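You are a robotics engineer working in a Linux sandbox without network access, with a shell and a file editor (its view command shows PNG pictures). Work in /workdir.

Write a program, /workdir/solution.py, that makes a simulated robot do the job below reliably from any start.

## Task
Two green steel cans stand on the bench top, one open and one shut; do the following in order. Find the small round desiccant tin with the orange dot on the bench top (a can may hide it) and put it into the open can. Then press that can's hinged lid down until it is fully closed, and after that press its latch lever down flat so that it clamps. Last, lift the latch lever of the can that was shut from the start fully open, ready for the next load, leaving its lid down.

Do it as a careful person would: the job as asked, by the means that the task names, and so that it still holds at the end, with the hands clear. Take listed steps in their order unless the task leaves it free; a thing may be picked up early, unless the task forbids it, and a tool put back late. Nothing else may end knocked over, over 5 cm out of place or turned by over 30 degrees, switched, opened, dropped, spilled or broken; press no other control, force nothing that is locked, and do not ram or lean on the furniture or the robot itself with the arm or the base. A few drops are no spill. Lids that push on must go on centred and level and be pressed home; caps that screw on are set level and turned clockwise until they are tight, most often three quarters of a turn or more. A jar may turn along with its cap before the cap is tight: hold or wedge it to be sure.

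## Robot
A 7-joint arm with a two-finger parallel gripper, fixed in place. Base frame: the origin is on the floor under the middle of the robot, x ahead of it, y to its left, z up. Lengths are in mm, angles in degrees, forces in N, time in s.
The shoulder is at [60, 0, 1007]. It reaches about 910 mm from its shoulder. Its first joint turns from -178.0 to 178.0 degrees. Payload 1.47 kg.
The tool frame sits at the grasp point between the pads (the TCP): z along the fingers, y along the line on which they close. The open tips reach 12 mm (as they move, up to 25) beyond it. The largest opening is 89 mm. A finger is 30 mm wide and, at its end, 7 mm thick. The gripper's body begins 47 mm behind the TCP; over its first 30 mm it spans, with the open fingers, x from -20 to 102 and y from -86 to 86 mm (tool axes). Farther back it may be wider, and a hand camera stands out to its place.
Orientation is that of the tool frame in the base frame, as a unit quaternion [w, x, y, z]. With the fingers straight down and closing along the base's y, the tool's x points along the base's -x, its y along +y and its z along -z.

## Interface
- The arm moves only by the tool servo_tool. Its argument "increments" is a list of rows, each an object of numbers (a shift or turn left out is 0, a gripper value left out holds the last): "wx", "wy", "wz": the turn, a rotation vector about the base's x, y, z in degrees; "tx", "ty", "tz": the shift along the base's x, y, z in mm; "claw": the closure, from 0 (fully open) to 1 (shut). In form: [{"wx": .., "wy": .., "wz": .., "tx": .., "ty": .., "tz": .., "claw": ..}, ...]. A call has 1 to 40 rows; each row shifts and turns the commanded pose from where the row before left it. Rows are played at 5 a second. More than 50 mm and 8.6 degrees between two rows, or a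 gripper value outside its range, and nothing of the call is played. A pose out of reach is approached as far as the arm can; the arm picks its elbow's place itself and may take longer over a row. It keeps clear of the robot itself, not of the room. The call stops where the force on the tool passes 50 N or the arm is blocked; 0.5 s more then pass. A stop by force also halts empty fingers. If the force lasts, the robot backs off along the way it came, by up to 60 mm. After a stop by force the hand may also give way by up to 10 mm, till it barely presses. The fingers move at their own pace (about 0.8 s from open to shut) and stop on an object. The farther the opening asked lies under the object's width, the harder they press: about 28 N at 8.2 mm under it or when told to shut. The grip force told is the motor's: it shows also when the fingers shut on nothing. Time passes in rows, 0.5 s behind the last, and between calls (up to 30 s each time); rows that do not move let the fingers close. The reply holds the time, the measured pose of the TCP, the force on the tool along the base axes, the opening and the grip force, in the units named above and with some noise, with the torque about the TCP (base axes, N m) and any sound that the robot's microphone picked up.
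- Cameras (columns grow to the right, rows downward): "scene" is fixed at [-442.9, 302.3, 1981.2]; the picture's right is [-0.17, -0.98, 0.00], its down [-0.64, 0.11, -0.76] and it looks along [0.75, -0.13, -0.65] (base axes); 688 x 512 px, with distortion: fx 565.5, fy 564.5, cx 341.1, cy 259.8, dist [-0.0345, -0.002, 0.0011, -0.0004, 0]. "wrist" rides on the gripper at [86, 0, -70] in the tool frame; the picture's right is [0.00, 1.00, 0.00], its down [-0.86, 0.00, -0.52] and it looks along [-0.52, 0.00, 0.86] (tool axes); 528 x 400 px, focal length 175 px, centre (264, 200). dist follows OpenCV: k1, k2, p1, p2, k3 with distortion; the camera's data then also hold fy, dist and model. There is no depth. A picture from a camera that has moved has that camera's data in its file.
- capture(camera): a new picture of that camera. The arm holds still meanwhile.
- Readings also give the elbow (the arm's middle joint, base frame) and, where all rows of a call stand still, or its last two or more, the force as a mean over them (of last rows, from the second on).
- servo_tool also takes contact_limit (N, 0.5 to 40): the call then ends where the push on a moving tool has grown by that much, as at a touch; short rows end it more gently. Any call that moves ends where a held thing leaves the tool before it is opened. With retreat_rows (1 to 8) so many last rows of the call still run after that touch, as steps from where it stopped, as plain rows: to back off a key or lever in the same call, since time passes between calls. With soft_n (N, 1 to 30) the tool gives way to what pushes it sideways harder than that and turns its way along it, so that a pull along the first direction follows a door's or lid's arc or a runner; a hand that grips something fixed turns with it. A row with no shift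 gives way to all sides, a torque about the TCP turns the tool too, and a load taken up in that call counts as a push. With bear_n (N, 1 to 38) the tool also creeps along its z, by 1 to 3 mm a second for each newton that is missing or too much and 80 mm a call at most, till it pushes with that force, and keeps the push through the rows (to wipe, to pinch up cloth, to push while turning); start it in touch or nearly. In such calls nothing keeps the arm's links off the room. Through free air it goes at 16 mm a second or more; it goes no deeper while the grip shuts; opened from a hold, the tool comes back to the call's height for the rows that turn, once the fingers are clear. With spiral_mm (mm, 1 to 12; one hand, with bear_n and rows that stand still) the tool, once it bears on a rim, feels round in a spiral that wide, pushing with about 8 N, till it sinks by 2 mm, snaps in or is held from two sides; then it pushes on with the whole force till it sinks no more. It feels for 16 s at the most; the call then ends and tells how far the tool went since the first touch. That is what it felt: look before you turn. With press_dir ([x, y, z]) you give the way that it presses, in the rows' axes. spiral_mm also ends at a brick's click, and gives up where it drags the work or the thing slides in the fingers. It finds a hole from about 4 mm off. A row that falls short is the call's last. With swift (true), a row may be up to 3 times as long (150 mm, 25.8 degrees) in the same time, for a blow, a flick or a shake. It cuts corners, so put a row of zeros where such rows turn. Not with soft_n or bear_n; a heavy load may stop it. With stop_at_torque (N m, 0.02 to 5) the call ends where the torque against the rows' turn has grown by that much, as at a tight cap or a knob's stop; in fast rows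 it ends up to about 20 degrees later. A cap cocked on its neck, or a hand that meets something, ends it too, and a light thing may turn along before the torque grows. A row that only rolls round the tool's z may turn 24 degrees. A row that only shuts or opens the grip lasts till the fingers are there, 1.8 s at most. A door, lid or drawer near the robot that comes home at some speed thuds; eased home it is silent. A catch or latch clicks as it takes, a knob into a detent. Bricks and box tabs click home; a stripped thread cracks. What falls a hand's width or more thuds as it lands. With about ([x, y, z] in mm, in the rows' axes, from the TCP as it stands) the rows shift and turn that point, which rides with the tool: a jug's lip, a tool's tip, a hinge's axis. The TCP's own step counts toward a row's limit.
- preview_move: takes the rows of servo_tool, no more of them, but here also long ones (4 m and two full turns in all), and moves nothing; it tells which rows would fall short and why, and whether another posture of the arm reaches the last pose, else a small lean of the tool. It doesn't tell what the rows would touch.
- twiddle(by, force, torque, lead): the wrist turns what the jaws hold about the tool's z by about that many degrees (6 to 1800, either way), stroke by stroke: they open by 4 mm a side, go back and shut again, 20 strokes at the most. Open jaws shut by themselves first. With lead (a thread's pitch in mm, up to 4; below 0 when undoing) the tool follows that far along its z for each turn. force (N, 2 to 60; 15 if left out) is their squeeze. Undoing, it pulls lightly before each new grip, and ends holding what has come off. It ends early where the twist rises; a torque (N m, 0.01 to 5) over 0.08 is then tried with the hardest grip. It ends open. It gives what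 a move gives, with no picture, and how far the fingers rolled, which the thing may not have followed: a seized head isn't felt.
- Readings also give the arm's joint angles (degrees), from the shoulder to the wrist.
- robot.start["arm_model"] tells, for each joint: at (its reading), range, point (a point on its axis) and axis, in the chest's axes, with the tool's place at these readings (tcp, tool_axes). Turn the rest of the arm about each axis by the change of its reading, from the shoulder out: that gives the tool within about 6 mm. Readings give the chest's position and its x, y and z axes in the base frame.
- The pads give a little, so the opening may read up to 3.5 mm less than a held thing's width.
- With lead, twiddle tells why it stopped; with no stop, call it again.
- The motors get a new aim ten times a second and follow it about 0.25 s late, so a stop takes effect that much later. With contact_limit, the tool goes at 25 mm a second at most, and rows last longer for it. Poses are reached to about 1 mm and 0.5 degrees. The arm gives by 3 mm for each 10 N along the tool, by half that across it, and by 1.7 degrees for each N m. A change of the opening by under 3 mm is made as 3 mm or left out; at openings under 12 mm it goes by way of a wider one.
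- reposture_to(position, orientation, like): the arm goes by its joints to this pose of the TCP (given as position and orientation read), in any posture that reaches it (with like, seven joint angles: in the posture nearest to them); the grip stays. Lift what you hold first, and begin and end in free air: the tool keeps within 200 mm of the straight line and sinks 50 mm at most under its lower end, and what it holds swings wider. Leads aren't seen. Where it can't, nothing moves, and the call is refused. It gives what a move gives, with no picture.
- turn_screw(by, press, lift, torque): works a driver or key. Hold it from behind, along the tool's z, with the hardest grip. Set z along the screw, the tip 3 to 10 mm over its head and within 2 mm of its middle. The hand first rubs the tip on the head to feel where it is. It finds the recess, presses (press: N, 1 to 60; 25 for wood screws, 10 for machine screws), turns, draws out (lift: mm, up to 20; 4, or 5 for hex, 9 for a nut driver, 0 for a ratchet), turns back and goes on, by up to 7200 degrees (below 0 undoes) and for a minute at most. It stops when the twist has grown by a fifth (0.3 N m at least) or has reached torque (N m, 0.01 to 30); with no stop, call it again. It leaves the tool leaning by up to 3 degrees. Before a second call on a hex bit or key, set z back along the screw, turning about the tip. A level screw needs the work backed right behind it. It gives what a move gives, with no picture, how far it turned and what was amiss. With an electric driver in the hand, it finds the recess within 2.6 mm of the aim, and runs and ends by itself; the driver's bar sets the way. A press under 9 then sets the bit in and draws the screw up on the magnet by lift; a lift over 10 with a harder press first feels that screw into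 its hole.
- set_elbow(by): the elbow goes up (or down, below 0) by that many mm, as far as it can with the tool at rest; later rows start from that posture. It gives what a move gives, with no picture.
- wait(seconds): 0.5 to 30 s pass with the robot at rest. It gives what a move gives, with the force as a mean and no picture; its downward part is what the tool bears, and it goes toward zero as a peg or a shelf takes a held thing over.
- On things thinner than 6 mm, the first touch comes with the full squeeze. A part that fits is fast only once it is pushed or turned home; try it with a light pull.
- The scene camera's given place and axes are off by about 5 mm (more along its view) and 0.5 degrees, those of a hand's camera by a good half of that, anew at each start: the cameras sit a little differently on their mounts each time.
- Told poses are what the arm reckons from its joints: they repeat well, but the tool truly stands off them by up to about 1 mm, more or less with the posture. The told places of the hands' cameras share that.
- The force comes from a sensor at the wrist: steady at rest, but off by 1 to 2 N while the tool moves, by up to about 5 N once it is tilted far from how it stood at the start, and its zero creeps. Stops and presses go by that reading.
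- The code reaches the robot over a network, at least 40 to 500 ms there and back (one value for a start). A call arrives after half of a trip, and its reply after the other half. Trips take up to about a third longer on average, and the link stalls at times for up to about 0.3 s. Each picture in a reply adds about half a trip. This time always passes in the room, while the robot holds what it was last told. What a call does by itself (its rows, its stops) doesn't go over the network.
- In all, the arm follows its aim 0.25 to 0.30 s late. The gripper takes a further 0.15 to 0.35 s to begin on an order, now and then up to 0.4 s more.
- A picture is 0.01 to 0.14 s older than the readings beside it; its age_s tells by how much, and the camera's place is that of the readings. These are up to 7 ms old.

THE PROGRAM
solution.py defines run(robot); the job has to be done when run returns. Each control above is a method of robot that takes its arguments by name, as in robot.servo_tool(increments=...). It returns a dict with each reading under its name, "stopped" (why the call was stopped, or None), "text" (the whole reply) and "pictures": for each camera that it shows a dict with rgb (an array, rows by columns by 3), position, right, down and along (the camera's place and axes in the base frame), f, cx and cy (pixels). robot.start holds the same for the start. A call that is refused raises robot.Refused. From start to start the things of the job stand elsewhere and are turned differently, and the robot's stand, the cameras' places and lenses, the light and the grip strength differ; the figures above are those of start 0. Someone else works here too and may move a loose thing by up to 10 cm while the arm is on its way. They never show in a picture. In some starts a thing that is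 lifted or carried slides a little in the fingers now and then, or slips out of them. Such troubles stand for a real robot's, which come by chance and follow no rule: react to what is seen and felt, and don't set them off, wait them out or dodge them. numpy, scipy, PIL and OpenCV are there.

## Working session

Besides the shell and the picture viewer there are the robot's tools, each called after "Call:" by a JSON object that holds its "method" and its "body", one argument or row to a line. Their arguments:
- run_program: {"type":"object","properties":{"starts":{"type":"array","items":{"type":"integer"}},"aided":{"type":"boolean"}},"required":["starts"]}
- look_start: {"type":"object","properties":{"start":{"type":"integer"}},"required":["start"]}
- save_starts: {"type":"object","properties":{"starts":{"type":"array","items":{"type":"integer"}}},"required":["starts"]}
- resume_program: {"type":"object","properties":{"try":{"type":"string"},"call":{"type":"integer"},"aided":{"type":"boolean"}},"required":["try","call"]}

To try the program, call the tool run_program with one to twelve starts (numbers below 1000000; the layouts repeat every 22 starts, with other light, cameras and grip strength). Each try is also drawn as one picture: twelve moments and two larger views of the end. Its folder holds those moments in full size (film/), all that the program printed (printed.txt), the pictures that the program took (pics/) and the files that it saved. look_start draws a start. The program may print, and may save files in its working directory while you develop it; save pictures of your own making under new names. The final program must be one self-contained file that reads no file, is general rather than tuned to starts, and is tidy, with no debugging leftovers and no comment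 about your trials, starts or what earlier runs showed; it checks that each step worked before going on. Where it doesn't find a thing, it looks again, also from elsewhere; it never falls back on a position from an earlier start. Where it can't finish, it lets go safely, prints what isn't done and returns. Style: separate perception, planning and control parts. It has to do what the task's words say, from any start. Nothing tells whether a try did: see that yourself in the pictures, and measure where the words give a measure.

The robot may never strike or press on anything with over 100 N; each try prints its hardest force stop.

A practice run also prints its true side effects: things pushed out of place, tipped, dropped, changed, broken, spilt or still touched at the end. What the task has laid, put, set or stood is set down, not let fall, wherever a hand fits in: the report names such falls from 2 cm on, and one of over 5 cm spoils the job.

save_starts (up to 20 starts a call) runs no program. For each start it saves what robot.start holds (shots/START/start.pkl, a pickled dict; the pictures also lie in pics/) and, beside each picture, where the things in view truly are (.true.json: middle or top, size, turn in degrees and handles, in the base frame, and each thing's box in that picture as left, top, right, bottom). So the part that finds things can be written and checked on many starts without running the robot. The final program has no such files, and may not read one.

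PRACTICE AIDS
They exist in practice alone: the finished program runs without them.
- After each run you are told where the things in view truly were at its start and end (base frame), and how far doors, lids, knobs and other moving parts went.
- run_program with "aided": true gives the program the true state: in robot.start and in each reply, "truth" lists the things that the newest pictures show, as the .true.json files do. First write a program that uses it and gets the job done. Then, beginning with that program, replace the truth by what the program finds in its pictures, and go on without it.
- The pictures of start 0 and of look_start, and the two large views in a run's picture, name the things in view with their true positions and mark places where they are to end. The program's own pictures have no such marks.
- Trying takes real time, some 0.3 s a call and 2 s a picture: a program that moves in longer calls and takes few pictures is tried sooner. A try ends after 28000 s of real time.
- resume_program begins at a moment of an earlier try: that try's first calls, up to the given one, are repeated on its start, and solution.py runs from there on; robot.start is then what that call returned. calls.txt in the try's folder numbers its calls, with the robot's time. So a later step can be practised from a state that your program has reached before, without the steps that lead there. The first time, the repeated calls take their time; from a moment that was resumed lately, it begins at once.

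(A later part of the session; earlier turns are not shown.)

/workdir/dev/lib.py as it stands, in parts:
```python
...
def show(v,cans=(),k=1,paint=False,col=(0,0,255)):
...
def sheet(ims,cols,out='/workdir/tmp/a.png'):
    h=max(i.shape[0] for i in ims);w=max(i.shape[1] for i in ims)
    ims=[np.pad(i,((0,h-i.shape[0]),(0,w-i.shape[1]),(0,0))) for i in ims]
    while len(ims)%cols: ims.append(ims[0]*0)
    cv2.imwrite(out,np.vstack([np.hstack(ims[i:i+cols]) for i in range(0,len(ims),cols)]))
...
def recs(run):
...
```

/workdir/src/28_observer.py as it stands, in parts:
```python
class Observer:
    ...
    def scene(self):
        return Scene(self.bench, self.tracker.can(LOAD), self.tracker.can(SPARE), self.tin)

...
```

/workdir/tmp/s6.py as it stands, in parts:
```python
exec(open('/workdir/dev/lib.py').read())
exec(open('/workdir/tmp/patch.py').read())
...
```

Call:
{"method": "run_program", "body": {
  "starts": [18,19,20,21,22,35],
  "aided": true
}}

```text
start 18: the program ran to its end; ended at 37 s after 17 calls; force stops 0; side effects: none; picture: runs/019_start18/film.png
truly, at the start (base frame, mm): orange-dot desiccant tin middle [773.0, -21.0, 887.0], turned -115.0 degrees; waiting unmarked steel can top [440.0, 317.0, 883.0], turned -48.0 degrees; can lid middle [298.0, 190.0, 1209.0], turned to 103.0 degrees (shut 0.0, open 103.0); can latch middle [274.0, 169.0, 1401.0], turned to 70.0 degrees (shut 0.0, open 70.0); can latch middle [326.0, 467.0, 1022.0], turned to -0.0 degrees (shut 0.0, open 70.0); waiting unmarked steel can middle [443.0, 320.0, 971.0], turned -48.0 degrees
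truly, at the end (base frame, mm): orange-dot desiccant tin middle [773.0, -21.0, 887.0], turned -115.0 degrees; waiting unmarked steel can top [440.0, 317.0, 883.0], turned -48.0 degrees; can lid middle [298.0, 190.0, 1209.0], turned to 103.0 degrees (shut 0.0, open 103.0); can latch middle [274.0, 169.0, 1401.0], turned to 70.0 degrees (shut 0.0, open 70.0); can latch middle [326.0, 467.0, 1022.0], turned to -0.0 degrees (shut 0.0, open 70.0); can lid middle [437.0, 579.0, 1066.0], turned to -0.0 degrees (shut 0.0, open 103.0); waiting unmarked steel can middle [443.0, 320.0, 971.0], turned -48.0 degrees; lot 2210 steel can middle [435.0, 577.0, 971.0], turned 135.0 degrees
truly, parts that move: can lid turns from 0 (shut) to 103 (open) degrees: 103 at the start, 103 to 103 on the way, 103 at the end; can latch turns from 0 (shut) to 70 (open) degrees: 70 at the start, 70 to 70 on the way, 70 at the end; can latch turns from 0 (shut) to 70 (open) degrees: -0 at the start, -0 to -0 on the way, -0 at the end; can lid turns from 0 (shut) to 103 (open) degrees: 103 at the start, 103 to 103 on the way, 103 at the end; can lid turns from 0 (shut) to 103 (open) degrees: -0 at the start, -0 to -0 on the way, -0 at the end
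While putting the tin into the open can: no way was found for the arm
While putting the tin into the open can: no way was found for the arm
While putting the tin into the open can: no way was found for the arm
While putting the tin into the open can: no way was found for the arm
While putting the tin into the open can: no way was found for the arm
Not done: putting the tin into the open can; closing that can's lid; clamping its latch; lifting the other can's latch lever
refused 0

start 19: the program ran to its end; ended at 203 s after 95 calls; force stops 0; side effects: none; picture: runs/019_start19/film.png
truly, at the start (base frame, mm): orange-dot desiccant tin middle [832.0, -124.0, 887.0], turned -57.0 degrees; can lid middle [570.0, 40.0, 1209.0], turned to 103.0 degrees (shut 0.0, open 103.0); can latch middle [575.0, 9.0, 1401.0], turned to 70.0 degrees (shut 0.0, open 70.0); can latch middle [290.0, 502.0, 1022.0], turned to -0.0 degrees (shut 0.0, open 70.0); waiting unmarked steel can middle [533.0, 231.0, 971.0], turned 11.0 degrees
truly, at the end (base frame, mm): can lid middle [532.0, 229.0, 1066.0], turned to -0.0 degrees (shut 0.0, open 103.0); can latch middle [502.0, 383.0, 1022.0], turned to -0.0 degrees (shut 0.0, open 70.0); can latch middle [264.0, 477.0, 1052.0], turned to 68.0 degrees (shut 0.0, open 70.0); can lid middle [402.0, 614.0, 1066.0], turned to -0.0 degrees (shut 0.0, open 103.0); lot 2210 steel can middle [400.0, 612.0, 971.0], turned 135.0 degrees; waiting unmarked steel can middle [532.0, 231.0, 971.0], turned 11.0 degrees
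truly, parts that move: can lid turns from 0 (shut) to 103 (open) degrees: 103 at the start, 103 to 103 on the way, 103 at the end; can latch turns from 0 (shut) to 70 (open) degrees: 70 at the start, 70 to 70 on the way, 70 at the end; can latch turns from 0 (shut) to 70 (open) degrees: -0 at the start, -0 to 68 on the way, 68 at the end; can lid turns from 0 (shut) to 103 (open) degrees: 103 at the start, -0 to 103 on the way, -0 at the end; can lid turns from 0 (shut) to 103 (open) degrees: -0 at the start, -0 to 0.6 on the way, -0 at the end; right bench drawer slides from 0 (shut) to 360 (open) mm: 0 at the start, 0 to 0 on the way, 0 at the end; can latch turns from 0 (shut) to 70 (open) degrees: 68.5 at the start, 68.5 to 68.5 on the way, 68.5 at the end; can latch turns from 0 (shut) to 70 (open) degrees: 46.4 at the start, 12.6 to 46.4 on the way, 12.6 at the end
The job is done.
refused 0

start 20: the program ran to its end; ended at 174 s after 87 calls; force stops 0; side effects: none; picture: runs/019_start20/film.png
truly, at the start (base frame, mm): orange-dot desiccant tin middle [699.0, -141.0, 887.0], turned -68.0 degrees; waiting unmarked steel can top [501.0, 175.0, 883.0], turned -123.0 degrees; can lid middle [342.0, 279.0, 1209.0], turned to 103.0 degrees (shut 0.0, open 103.0); can latch middle [315.0, 296.0, 1401.0], turned to 70.0 degrees (shut 0.0, open 70.0); can latch middle [326.0, 396.0, 1022.0], turned to -0.0 degrees (shut 0.0, open 70.0); waiting unmarked steel can middle [505.0, 172.0, 971.0], turned -123.0 degrees
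truly, at the end (base frame, mm): can lid middle [503.0, 173.0, 1066.0], turned to -0.0 degrees (shut 0.0, open 103.0); can latch middle [634.0, 87.0, 1022.0], turned to -0.0 degrees (shut 0.0, open 70.0); can latch middle [299.0, 370.0, 1054.0], turned to 70.0 degrees (shut 0.0, open 70.0); can lid middle [437.0, 508.0, 1066.0], turned to -0.0 degrees (shut 0.0, open 103.0); lot 2210 steel can middle [435.0, 506.0, 971.0], turned 135.0 degrees; waiting unmarked steel can middle [505.0, 172.0, 971.0], turned -123.0 degrees
truly, parts that move: can lid turns from 0 (shut) to 103 (open) degrees: 103 at the start, -0 to 103 on the way, -0 at the end; can latch turns from 0 (shut) to 70 (open) degrees: 70 at the start, 70 to 70 on the way, 70 at the end; can latch turns from 0 (shut) to 70 (open) degrees: -0 at the start, -0 to 70 on the way, 70 at the end; right bench drawer slides from 0 (shut) to 360 (open) mm: 0 at the start, 0 to 0 on the way, 0 at the end; can lid turns from 0 (shut) to 103 (open) degrees: 103 at the start, -0 to 103 on the way, -0 at the end; can lid turns from 0 (shut) to 103 (open) degrees: -0 at the start, -0 to 0.3 on the way, -0 at the end; can latch turns from 0 (shut) to 70 (open) degrees: 67.6 at the start, 67.6 to 67.6 on the way, 67.6 at the end; can latch turns from 0 (shut) to 70 (open) degrees: 50.1 at the start, -0 to 50.1 on the way, -0 at the end
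The job is done.
refused 0

start 21: the program ran to its end; ended at 174 s after 89 calls; force stops 0; side effects: none; picture: runs/019_start21/film.png
truly, at the start (base frame, mm): orange-dot desiccant tin middle [587.0, -18.0, 887.0], turned -7.0 degrees; can lid middle [595.0, 105.0, 1209.0], turned to 103.0 degrees (shut 0.0, open 103.0); can latch middle [621.0, 87.0, 1401.0], turned to 70.0 degrees (shut 0.0, open 70.0); can latch middle [255.0, 467.0, 1022.0], turned to -0.0 degrees (shut 0.0, open 70.0); waiting unmarked steel can middle [435.0, 216.0, 971.0], turned 55.0 degrees
truly, at the end (base frame, mm): can lid middle [437.0, 214.0, 1066.0], turned to -0.0 degrees (shut 0.0, open 103.0); can latch middle [307.0, 303.0, 1022.0], turned to -0.0 degrees (shut 0.0, open 70.0); can latch middle [229.0, 441.0, 1053.0], turned to 68.8 degrees (shut 0.0, open 70.0); can lid middle [367.0, 578.0, 1066.0], turned to -0.0 degrees (shut 0.0, open 103.0); lot 2210 steel can middle [365.0, 576.0, 971.0], turned 135.0 degrees; waiting unmarked steel can middle [435.0, 216.0, 971.0], turned 56.0 degrees; bench scale tare button middle [135.0, 800.0, 944.0], slid to -0.0 (shut 0.0, open 2.0)
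truly, parts that move: can lid turns from 0 (shut) to 103 (open) degrees: 103 at the start, -0 to 103 on the way, -0 at the end; can latch turns from 0 (shut) to 70 (open) degrees: 70 at the start, 70 to 70 on the way, 70 at the end; can latch turns from 0 (shut) to 70 (open) degrees: -0 at the start, -0 to 68.8 on the way, 68.8 at the end; right bench drawer slides from 0 (shut) to 360 (open) mm: 0 at the start, 0 to 0 on the way, 0 at the end; can lid turns from 0 (shut) to 103 (open) degrees: 103 at the start, -0 to 103 on the way, -0 at the end; can lid turns from 0 (shut) to 103 (open) degrees: -0 at the start, -0 to 0.4 on the way, -0 at the end; can latch turns from 0 (shut) to 70 (open) degrees: 69 at the start, 69 to 69 on the way, 69 at the end; can latch turns from 0 (shut) to 70 (open) degrees: 44.6 at the start, -0 to 44.6 on the way, -0 at the end
The job is done.
refused 1

start 22: the program ran to its end; ended at 221 s after 105 calls; force stops 0; side effects: none; picture: runs/019_start22/film.png
truly, at the start (base frame, mm): orange-dot desiccant tin middle [778.0, 181.0, 887.0], turned -72.0 degrees; can lid middle [323.0, 163.0, 1209.0], turned to 103.0 degrees (shut 0.0, open 103.0); can latch middle [304.0, 138.0, 1401.0], turned to 70.0 degrees (shut 0.0, open 70.0); can latch middle [255.0, 538.0, 1022.0], turned to -0.0 degrees (shut 0.0, open 70.0); waiting unmarked steel can middle [440.0, 319.0, 971.0], turned -37.0 degrees
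truly, at the end (base frame, mm): can lid middle [438.0, 317.0, 1066.0], turned to -0.0 degrees (shut 0.0, open 103.0); can latch middle [532.0, 443.0, 1022.0], turned to -0.0 degrees (shut 0.0, open 70.0); can latch middle [229.0, 512.0, 1054.0], turned to 70.0 degrees (shut 0.0, open 70.0); can lid middle [366.0, 649.0, 1066.0], turned to -0.0 degrees (shut 0.0, open 103.0); lot 2210 steel can middle [364.0, 647.0, 971.0], turned 135.0 degrees; waiting unmarked steel can middle [440.0, 319.0, 971.0], turned -37.0 degrees
truly, parts that move: can lid turns from 0 (shut) to 103 (open) degrees: 103 at the start, -0 to 103 on the way, -0 at the end; can latch turns from 0 (shut) to 70 (open) degrees: 70 at the start, 70 to 70 on the way, 70 at the end; can latch turns from 0 (shut) to 70 (open) degrees: -0 at the start, -0 to 70 on the way, 70 at the end; can lid turns from 0 (shut) to 103 (open) degrees: 103 at the start, 103 to 103 on the way, 103 at the end; can lid turns from 0 (shut) to 103 (open) degrees: -0 at the start, -0 to 0.5 on the way, -0 at the end; can latch turns from 0 (shut) to 70 (open) degrees: 69 at the start, 69 to 69 on the way, 69 at the end; can latch turns from 0 (shut) to 70 (open) degrees: 45.8 at the start, -0 to 45.8 on the way, -0 at the end; can lid turns from 0 (shut) to 103 (open) degrees: -0 at the start, -0 to -0 on the way, -0 at the end
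The job is done.
refused 1

start 35: the program ran to its end; ended at 232 s after 104 calls; force stops 0; side effects: none; picture: runs/019_start35/film.png
truly, at the start (base frame, mm): orange-dot desiccant tin middle [727.0, -16.0, 887.0], turned -131.0 degrees; waiting unmarked steel can top [522.0, 209.0, 883.0], turned -153.0 degrees; can lid middle [437.0, 380.0, 1209.0], turned to 103.0 degrees (shut 0.0, open 103.0); can latch middle [422.0, 408.0, 1401.0], turned to 70.0 degrees (shut 0.0, open 70.0); can latch middle [255.0, 467.0, 1022.0], turned to -0.0 degrees (shut 0.0, open 70.0); waiting unmarked steel can middle [524.0, 205.0, 971.0], turned -153.0 degrees
truly, at the end (base frame, mm): can lid middle [523.0, 208.0, 1066.0], turned to -0.0 degrees (shut 0.0, open 103.0); can latch middle [594.0, 67.0, 1022.0], turned to -0.0 degrees (shut 0.0, open 70.0); can latch middle [230.0, 440.0, 1054.0], turned to 70.0 degrees (shut 0.0, open 70.0); can lid middle [367.0, 578.0, 1066.0], turned to -0.0 degrees (shut 0.0, open 103.0); lot 2210 steel can middle [365.0, 576.0, 971.0], turned 135.0 degrees; waiting unmarked steel can middle [524.0, 205.0, 971.0], turned -153.0 degrees
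truly, parts that move: can lid turns from 0 (shut) to 103 (open) degrees: 103 at the start, -0 to 103 on the way, -0 at the end; can latch turns from 0 (shut) to 70 (open) degrees: 70 at the start, 70 to 70 on the way, 70 at the end; can latch turns from 0 (shut) to 70 (open) degrees: -0 at the start, -0 to -0 on the way, 0 at the end; right bench drawer slides from 0 (shut) to 360 (open) mm: 0 at the start, 0 to 0 on the way, 0 at the end; can lid turns from 0 (shut) to 103 (open) degrees: 103 at the start, -0 to 103 on the way, -0 at the end; can lid turns from 0 (shut) to 103 (open) degrees: -0 at the start, -0 to -0 on the way, -0 at the end; can latch turns from 0 (shut) to 70 (open) degrees: 69.2 at the start, 69.2 to 69.2 on the way, 69.2 at the end; can latch turns from 0 (shut) to 70 (open) degrees: 48.1 at the start, 0 to 48.1 on the way, -0 at the end
While closing that can's lid: the lid still stands open
The job is done.
refused 0
```

```bash
cd /workdir && cat runs/019_start18/trace.txt | cut -c1-200 | head -30; sed -n '/LowerLid/,/PressLid/p' runs/019_start35/trace.txt | grep -v repos | cut -c1-220 | head -16; grep -A8 "adjust LiftLever" runs/019_start19/trace.txt | cut -c1-200
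```

```text
  find_cans 0.8s 6 [440.1 318.9  41.5] lid 103 +-4.8 [ 437.9  582.1 -135.1] lid 0 +-5.5 cam [-0.5  0.3  0.3]
  find_tin True [769.5 -22.5 894. ]
  plans 119 0.4s Look dista=342 eleva=51 azimu=170 roll=88 dip=23 room 40.3 score 50 [99, -15, -4, 102, -48, 103, 96]
#1 repos t4 [ 385.7   39.3 1381.8] F [ 0.7 -0.8 -1. ] op 88.7 0.1 q [68, -34, -36, 74, -7, 104, -139]  dq 1  [103.0, 70.0, -0.0]
#2 repos t6 [ 278.4   89.5 1480.8] F [ 1.2 -1.7 -1.9] op 88.7 0.1 q [76, -42, -25, 69, 1, 101, -97]  dq 1  [103.0, 70.0, -0.0]
#3 repos t8 [ 135.2  178.4 1454.4] F [ 0.5 -0.7 -1.6] op 88.7 0.1 q [88, -41, -13, 73, 6, 107, -51]  dq 2  [103.0, 70.0, -0.0]
#4 repos t10 [ 169.2  330.8 1234.9] F [ 0.2 -1.1 -0.2] op 88.7 0.1 q [91, -26, -5, 101, -19, 97, -1]  dq 4  [103.0, 70.0, -0.0, -0.0]
#5 repos t12 [ 222.5  354.9 1224.6] F [ 0.6 -1.4  0.6] op 88.7 0.0 q [93, -15, 1, 102, -46, 102, 95]  dq 6  [103.0, 70.0, -0.0, -0.0]
  find_cans 1.2s 2 [440.7 317.2  41.4] lid 103 +-1.1 [426.8 526.7 -76.7] lid 0 +-2.4 cam [-2.4  1.3  0.9]
  follow 2.4s MOVED [440.9 317.2  41.4] lid 103 +-1.1 [ 440.7  581.2 -135.3] lid 0 +-2.1 cam [-2.8  1.2  1.4]
  follow 2.4s  [440.9 317.2  41.3] lid 103 +-1.1 [ 440.6  581.  -135.3] lid 0 +-1.9 cam [-2.9  1.3  1.5]
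  find_tin False [769.5 -22.5 894. ]
  plans 0 1.9s None
While putting the tin into the open can: no way was found for the arm
  follow 2.5s  [440.9 317.2  41.3] lid 103 +-1.1 [ 440.4  581.  -135.2] lid 0 +-1.8 cam [-2.9  1.4  1.5]
  find_tin False [769.5 -22.5 894. ]
  plans 0 2.1s None
While putting the tin into the open can: no way was found for the arm
  follow 2.4s  [440.8 317.2  41.3] lid 103 +-1.1 [ 440.3  581.  -135.2] lid 0 +-1.8 cam [-2.9  1.4  1.5]
  find_tin False [769.5 -22.5 894. ]
  plans 0 2.0s None
While putting the tin into the open can: no way was found for the arm
  follow 2.4s  [440.8 317.2  41.3] lid 103 +-1.1 [ 440.2  581.  -135.2] lid 0 +-1.8 cam [-2.9  1.5  1.5]
  find_tin False [769.5 -22.5 894. ]
  plans 0 1.9s None
While putting the tin into the open can: no way was found for the arm
  follow 2.4s  [440.8 317.2  41.3] lid 103 +-1.1 [ 440.2  580.9 -135.2] lid 0 +-1.7 cam [-2.9  1.5  1.5]
  find_tin False [769.5 -22.5 894. ]
  plans 0 2.1s None
While putting the tin into the open can: no way was found for the arm
  plans 348 0.9s LowerLid side=-1 camer=1 radiu=274 first=-1 last=1 tilt=16 room 13.7 score 71 [69, -38, 10, 133, -91, 66, -94]
#33 servo t73 [ 544.2  164.6 1137.1] F [0.2 0.  0. ] op 61.9 0.1 q [37, 10, -22, 78, 4, 93, -71]   [103.0, 70.0, -0.0]
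  follow 1.9s  [522.4 208.5 -63.5] lid 103 +-1.0 [ 366.9  580.7 -135. ] lid 0 +-2.2 cam [ 1.3 -1.5  2.6]
  adjust LowerLid side=-1 camer=1 radiu=276 first=-1 last=-1 tilt=16 room 13.7 score 79 [67, -38, 12, 132, -90, 65, -94]
#41 servo t86 [ 299.9  339.7 1327.4] F [ 0.2 -0.2 -0.1] op 61.9 0.2 q [67, -37, 12, 132, -90, 65, -94]   [103.0, 70.0, -0.0, -0.0]
#42 servo t89 [ 353.4  366.8 1329.3] F [ 0.2 -0.3 -0.3] op 61.9 0.0 q [64, -29, 8, 126, -96, 60, -90]   [103.0, 70.0, -0.0, -0.0]
#43 servo t90 [ 353.1  366.8 1329.2] F [ 0.  -0.2 -0.3] op 35.9 0.1 q [64, -29, 8, 126, -96, 60, -90]   [103.0, 70.0, -0.0, -0.0]
#44 servo t99 [ 501.8   61.7 1100.1] F [ 0.3 -0.4 -3.8] op 36.9 2.1 q [66, -72, -66, 151, -114, 19, -40]   [6.1, 69.2, -0.0]
#45 servo t102 [ 471.5   46.  1101.4] F [ 0.2 -0.2  0.1] op 35.9 0.1 q [56, -73, -64, 157, -106, 14, -48]  ['heard: thud'] [-0.0, 48.1, -0.0]
#46 servo t103 [ 453.    36.9 1115.9] F [ 0.  -0.5 -0.1] op 35.9 0.0 q [48, -73, -59, 160, -91, 12, -60]   [-0.0, 48.1, -0.0]
  plans 292 0.4s Look dista=311 eleva=50 azimu=-99 roll=101 dip=24 room 115.9 score 39 [70, -44, -61, 104, 6, 81, -59]
#47 servo t105 [ 453.2   36.8 1116. ] F [ 0.  -0.6 -0.1] op 88.7 0.0 q [48, -73, -59, 160, -91, 12, -60]   [-0.0, 48.1, -0.0]
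  lid open True
  follow 2.2s  [525.9 210.2 -63.4] lid 103 +-1.0 [ 366.6  580.6 -135. ] lid 0 +-1.8 cam [ 1.5 -1.6  2.7]
While closing that can's lid: the lid still stands open
  plans 319 0.9s LowerLid side=-1 camer=1 radiu=276 first=18 last=4 tilt=11 room 13.2 score 73 [65, -33, 11, 117, -65, 66, -119]
  adjust LiftLever lean=60 roll=0 room 18.0 score 80 [44, -20, 24, 143, -95, 14, 112]
#85 servo t184 [ 246.9  459.9 1021. ] F [ 0.4 -0.4  0.6] op 79.7 0.0 q [44, -20, 24, 143, -95, 14, 113]   [-0.0, -0.0, -0.0, -0.0]
#86 servo t186 [278.5 490.6 996.4] F [ 0.5 -0.4  0.4] op 79.7 0.0 q [42, -8, 24, 135, -108, 18, 123]   [-0.0, -0.0, -0.0, -0.0]
#87 servo t188 [278.3 490.5 996.5] F [-0.2 -1.7  0.6] op 55.7 27.8 q [42, -8, 24, 135, -108, 18, 123]   [-0.0, -0.0, 0.0, -0.0]
#88 servo t194 [ 243.2  455.7 1065.1] F [-1.1 -3.3 -1.8] op 56.0 28.1 q [60, 12, 6, 84, 3, 95, 22]   [-0.0, -0.0, 70.0, 0.6]
#89 servo t196 [ 243.4  455.9 1063.3] F [-0.5 -2.  -2.3] op 56.0 27.3 q [60, 13, 6, 84, 3, 94, 22]  ['stopped in row 3: the force on the tool changed by as much a'] [-0.0, -0.0, 70.0, 0.3]
#90 servo t197 [ 244.6  456.7 1065.1] F [ 0.1 -0.2 -0.1] op 79.7 0.1 q [60, 13, 6, 83, 3, 95, 22]   [-0.0, -0.0, 68.0, -0.0]
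#91 servo t199 [ 249.4  461.3 1098.8] F [0.1 0.1 0.4] op 79.7 0.0 q [60, 16, 7, 74, 3, 102, 22]   [-0.0, -0.0, 68.0, -0.0]
  plans 304 0.3s Look dista=160 eleva=64 azimu=-237 roll=-23 dip=32 room 65.9 score 79 [67, 14, 21, 75, -21, 113, 28]
```

```bash
cd /workdir && cat > tmp/s4.py <<'EOF'
exec(open('/workdir/dev/lib.py').read())
for k,(o,V,T) in enumerate(recs('019_start35')):
    if k==6:
        can,spare=o.scene.cans
        ims=[show(v,[replace(can,lid=103),spare]) for v in V]
        sheet(ims+[cv2.cvtColor(((v.darkness+1)*127).astype(np.uint8),cv2.COLOR_GRAY2BGR) for v in V],2)
EOF
python3 tmp/s4.py
```

```text
(no output)
```

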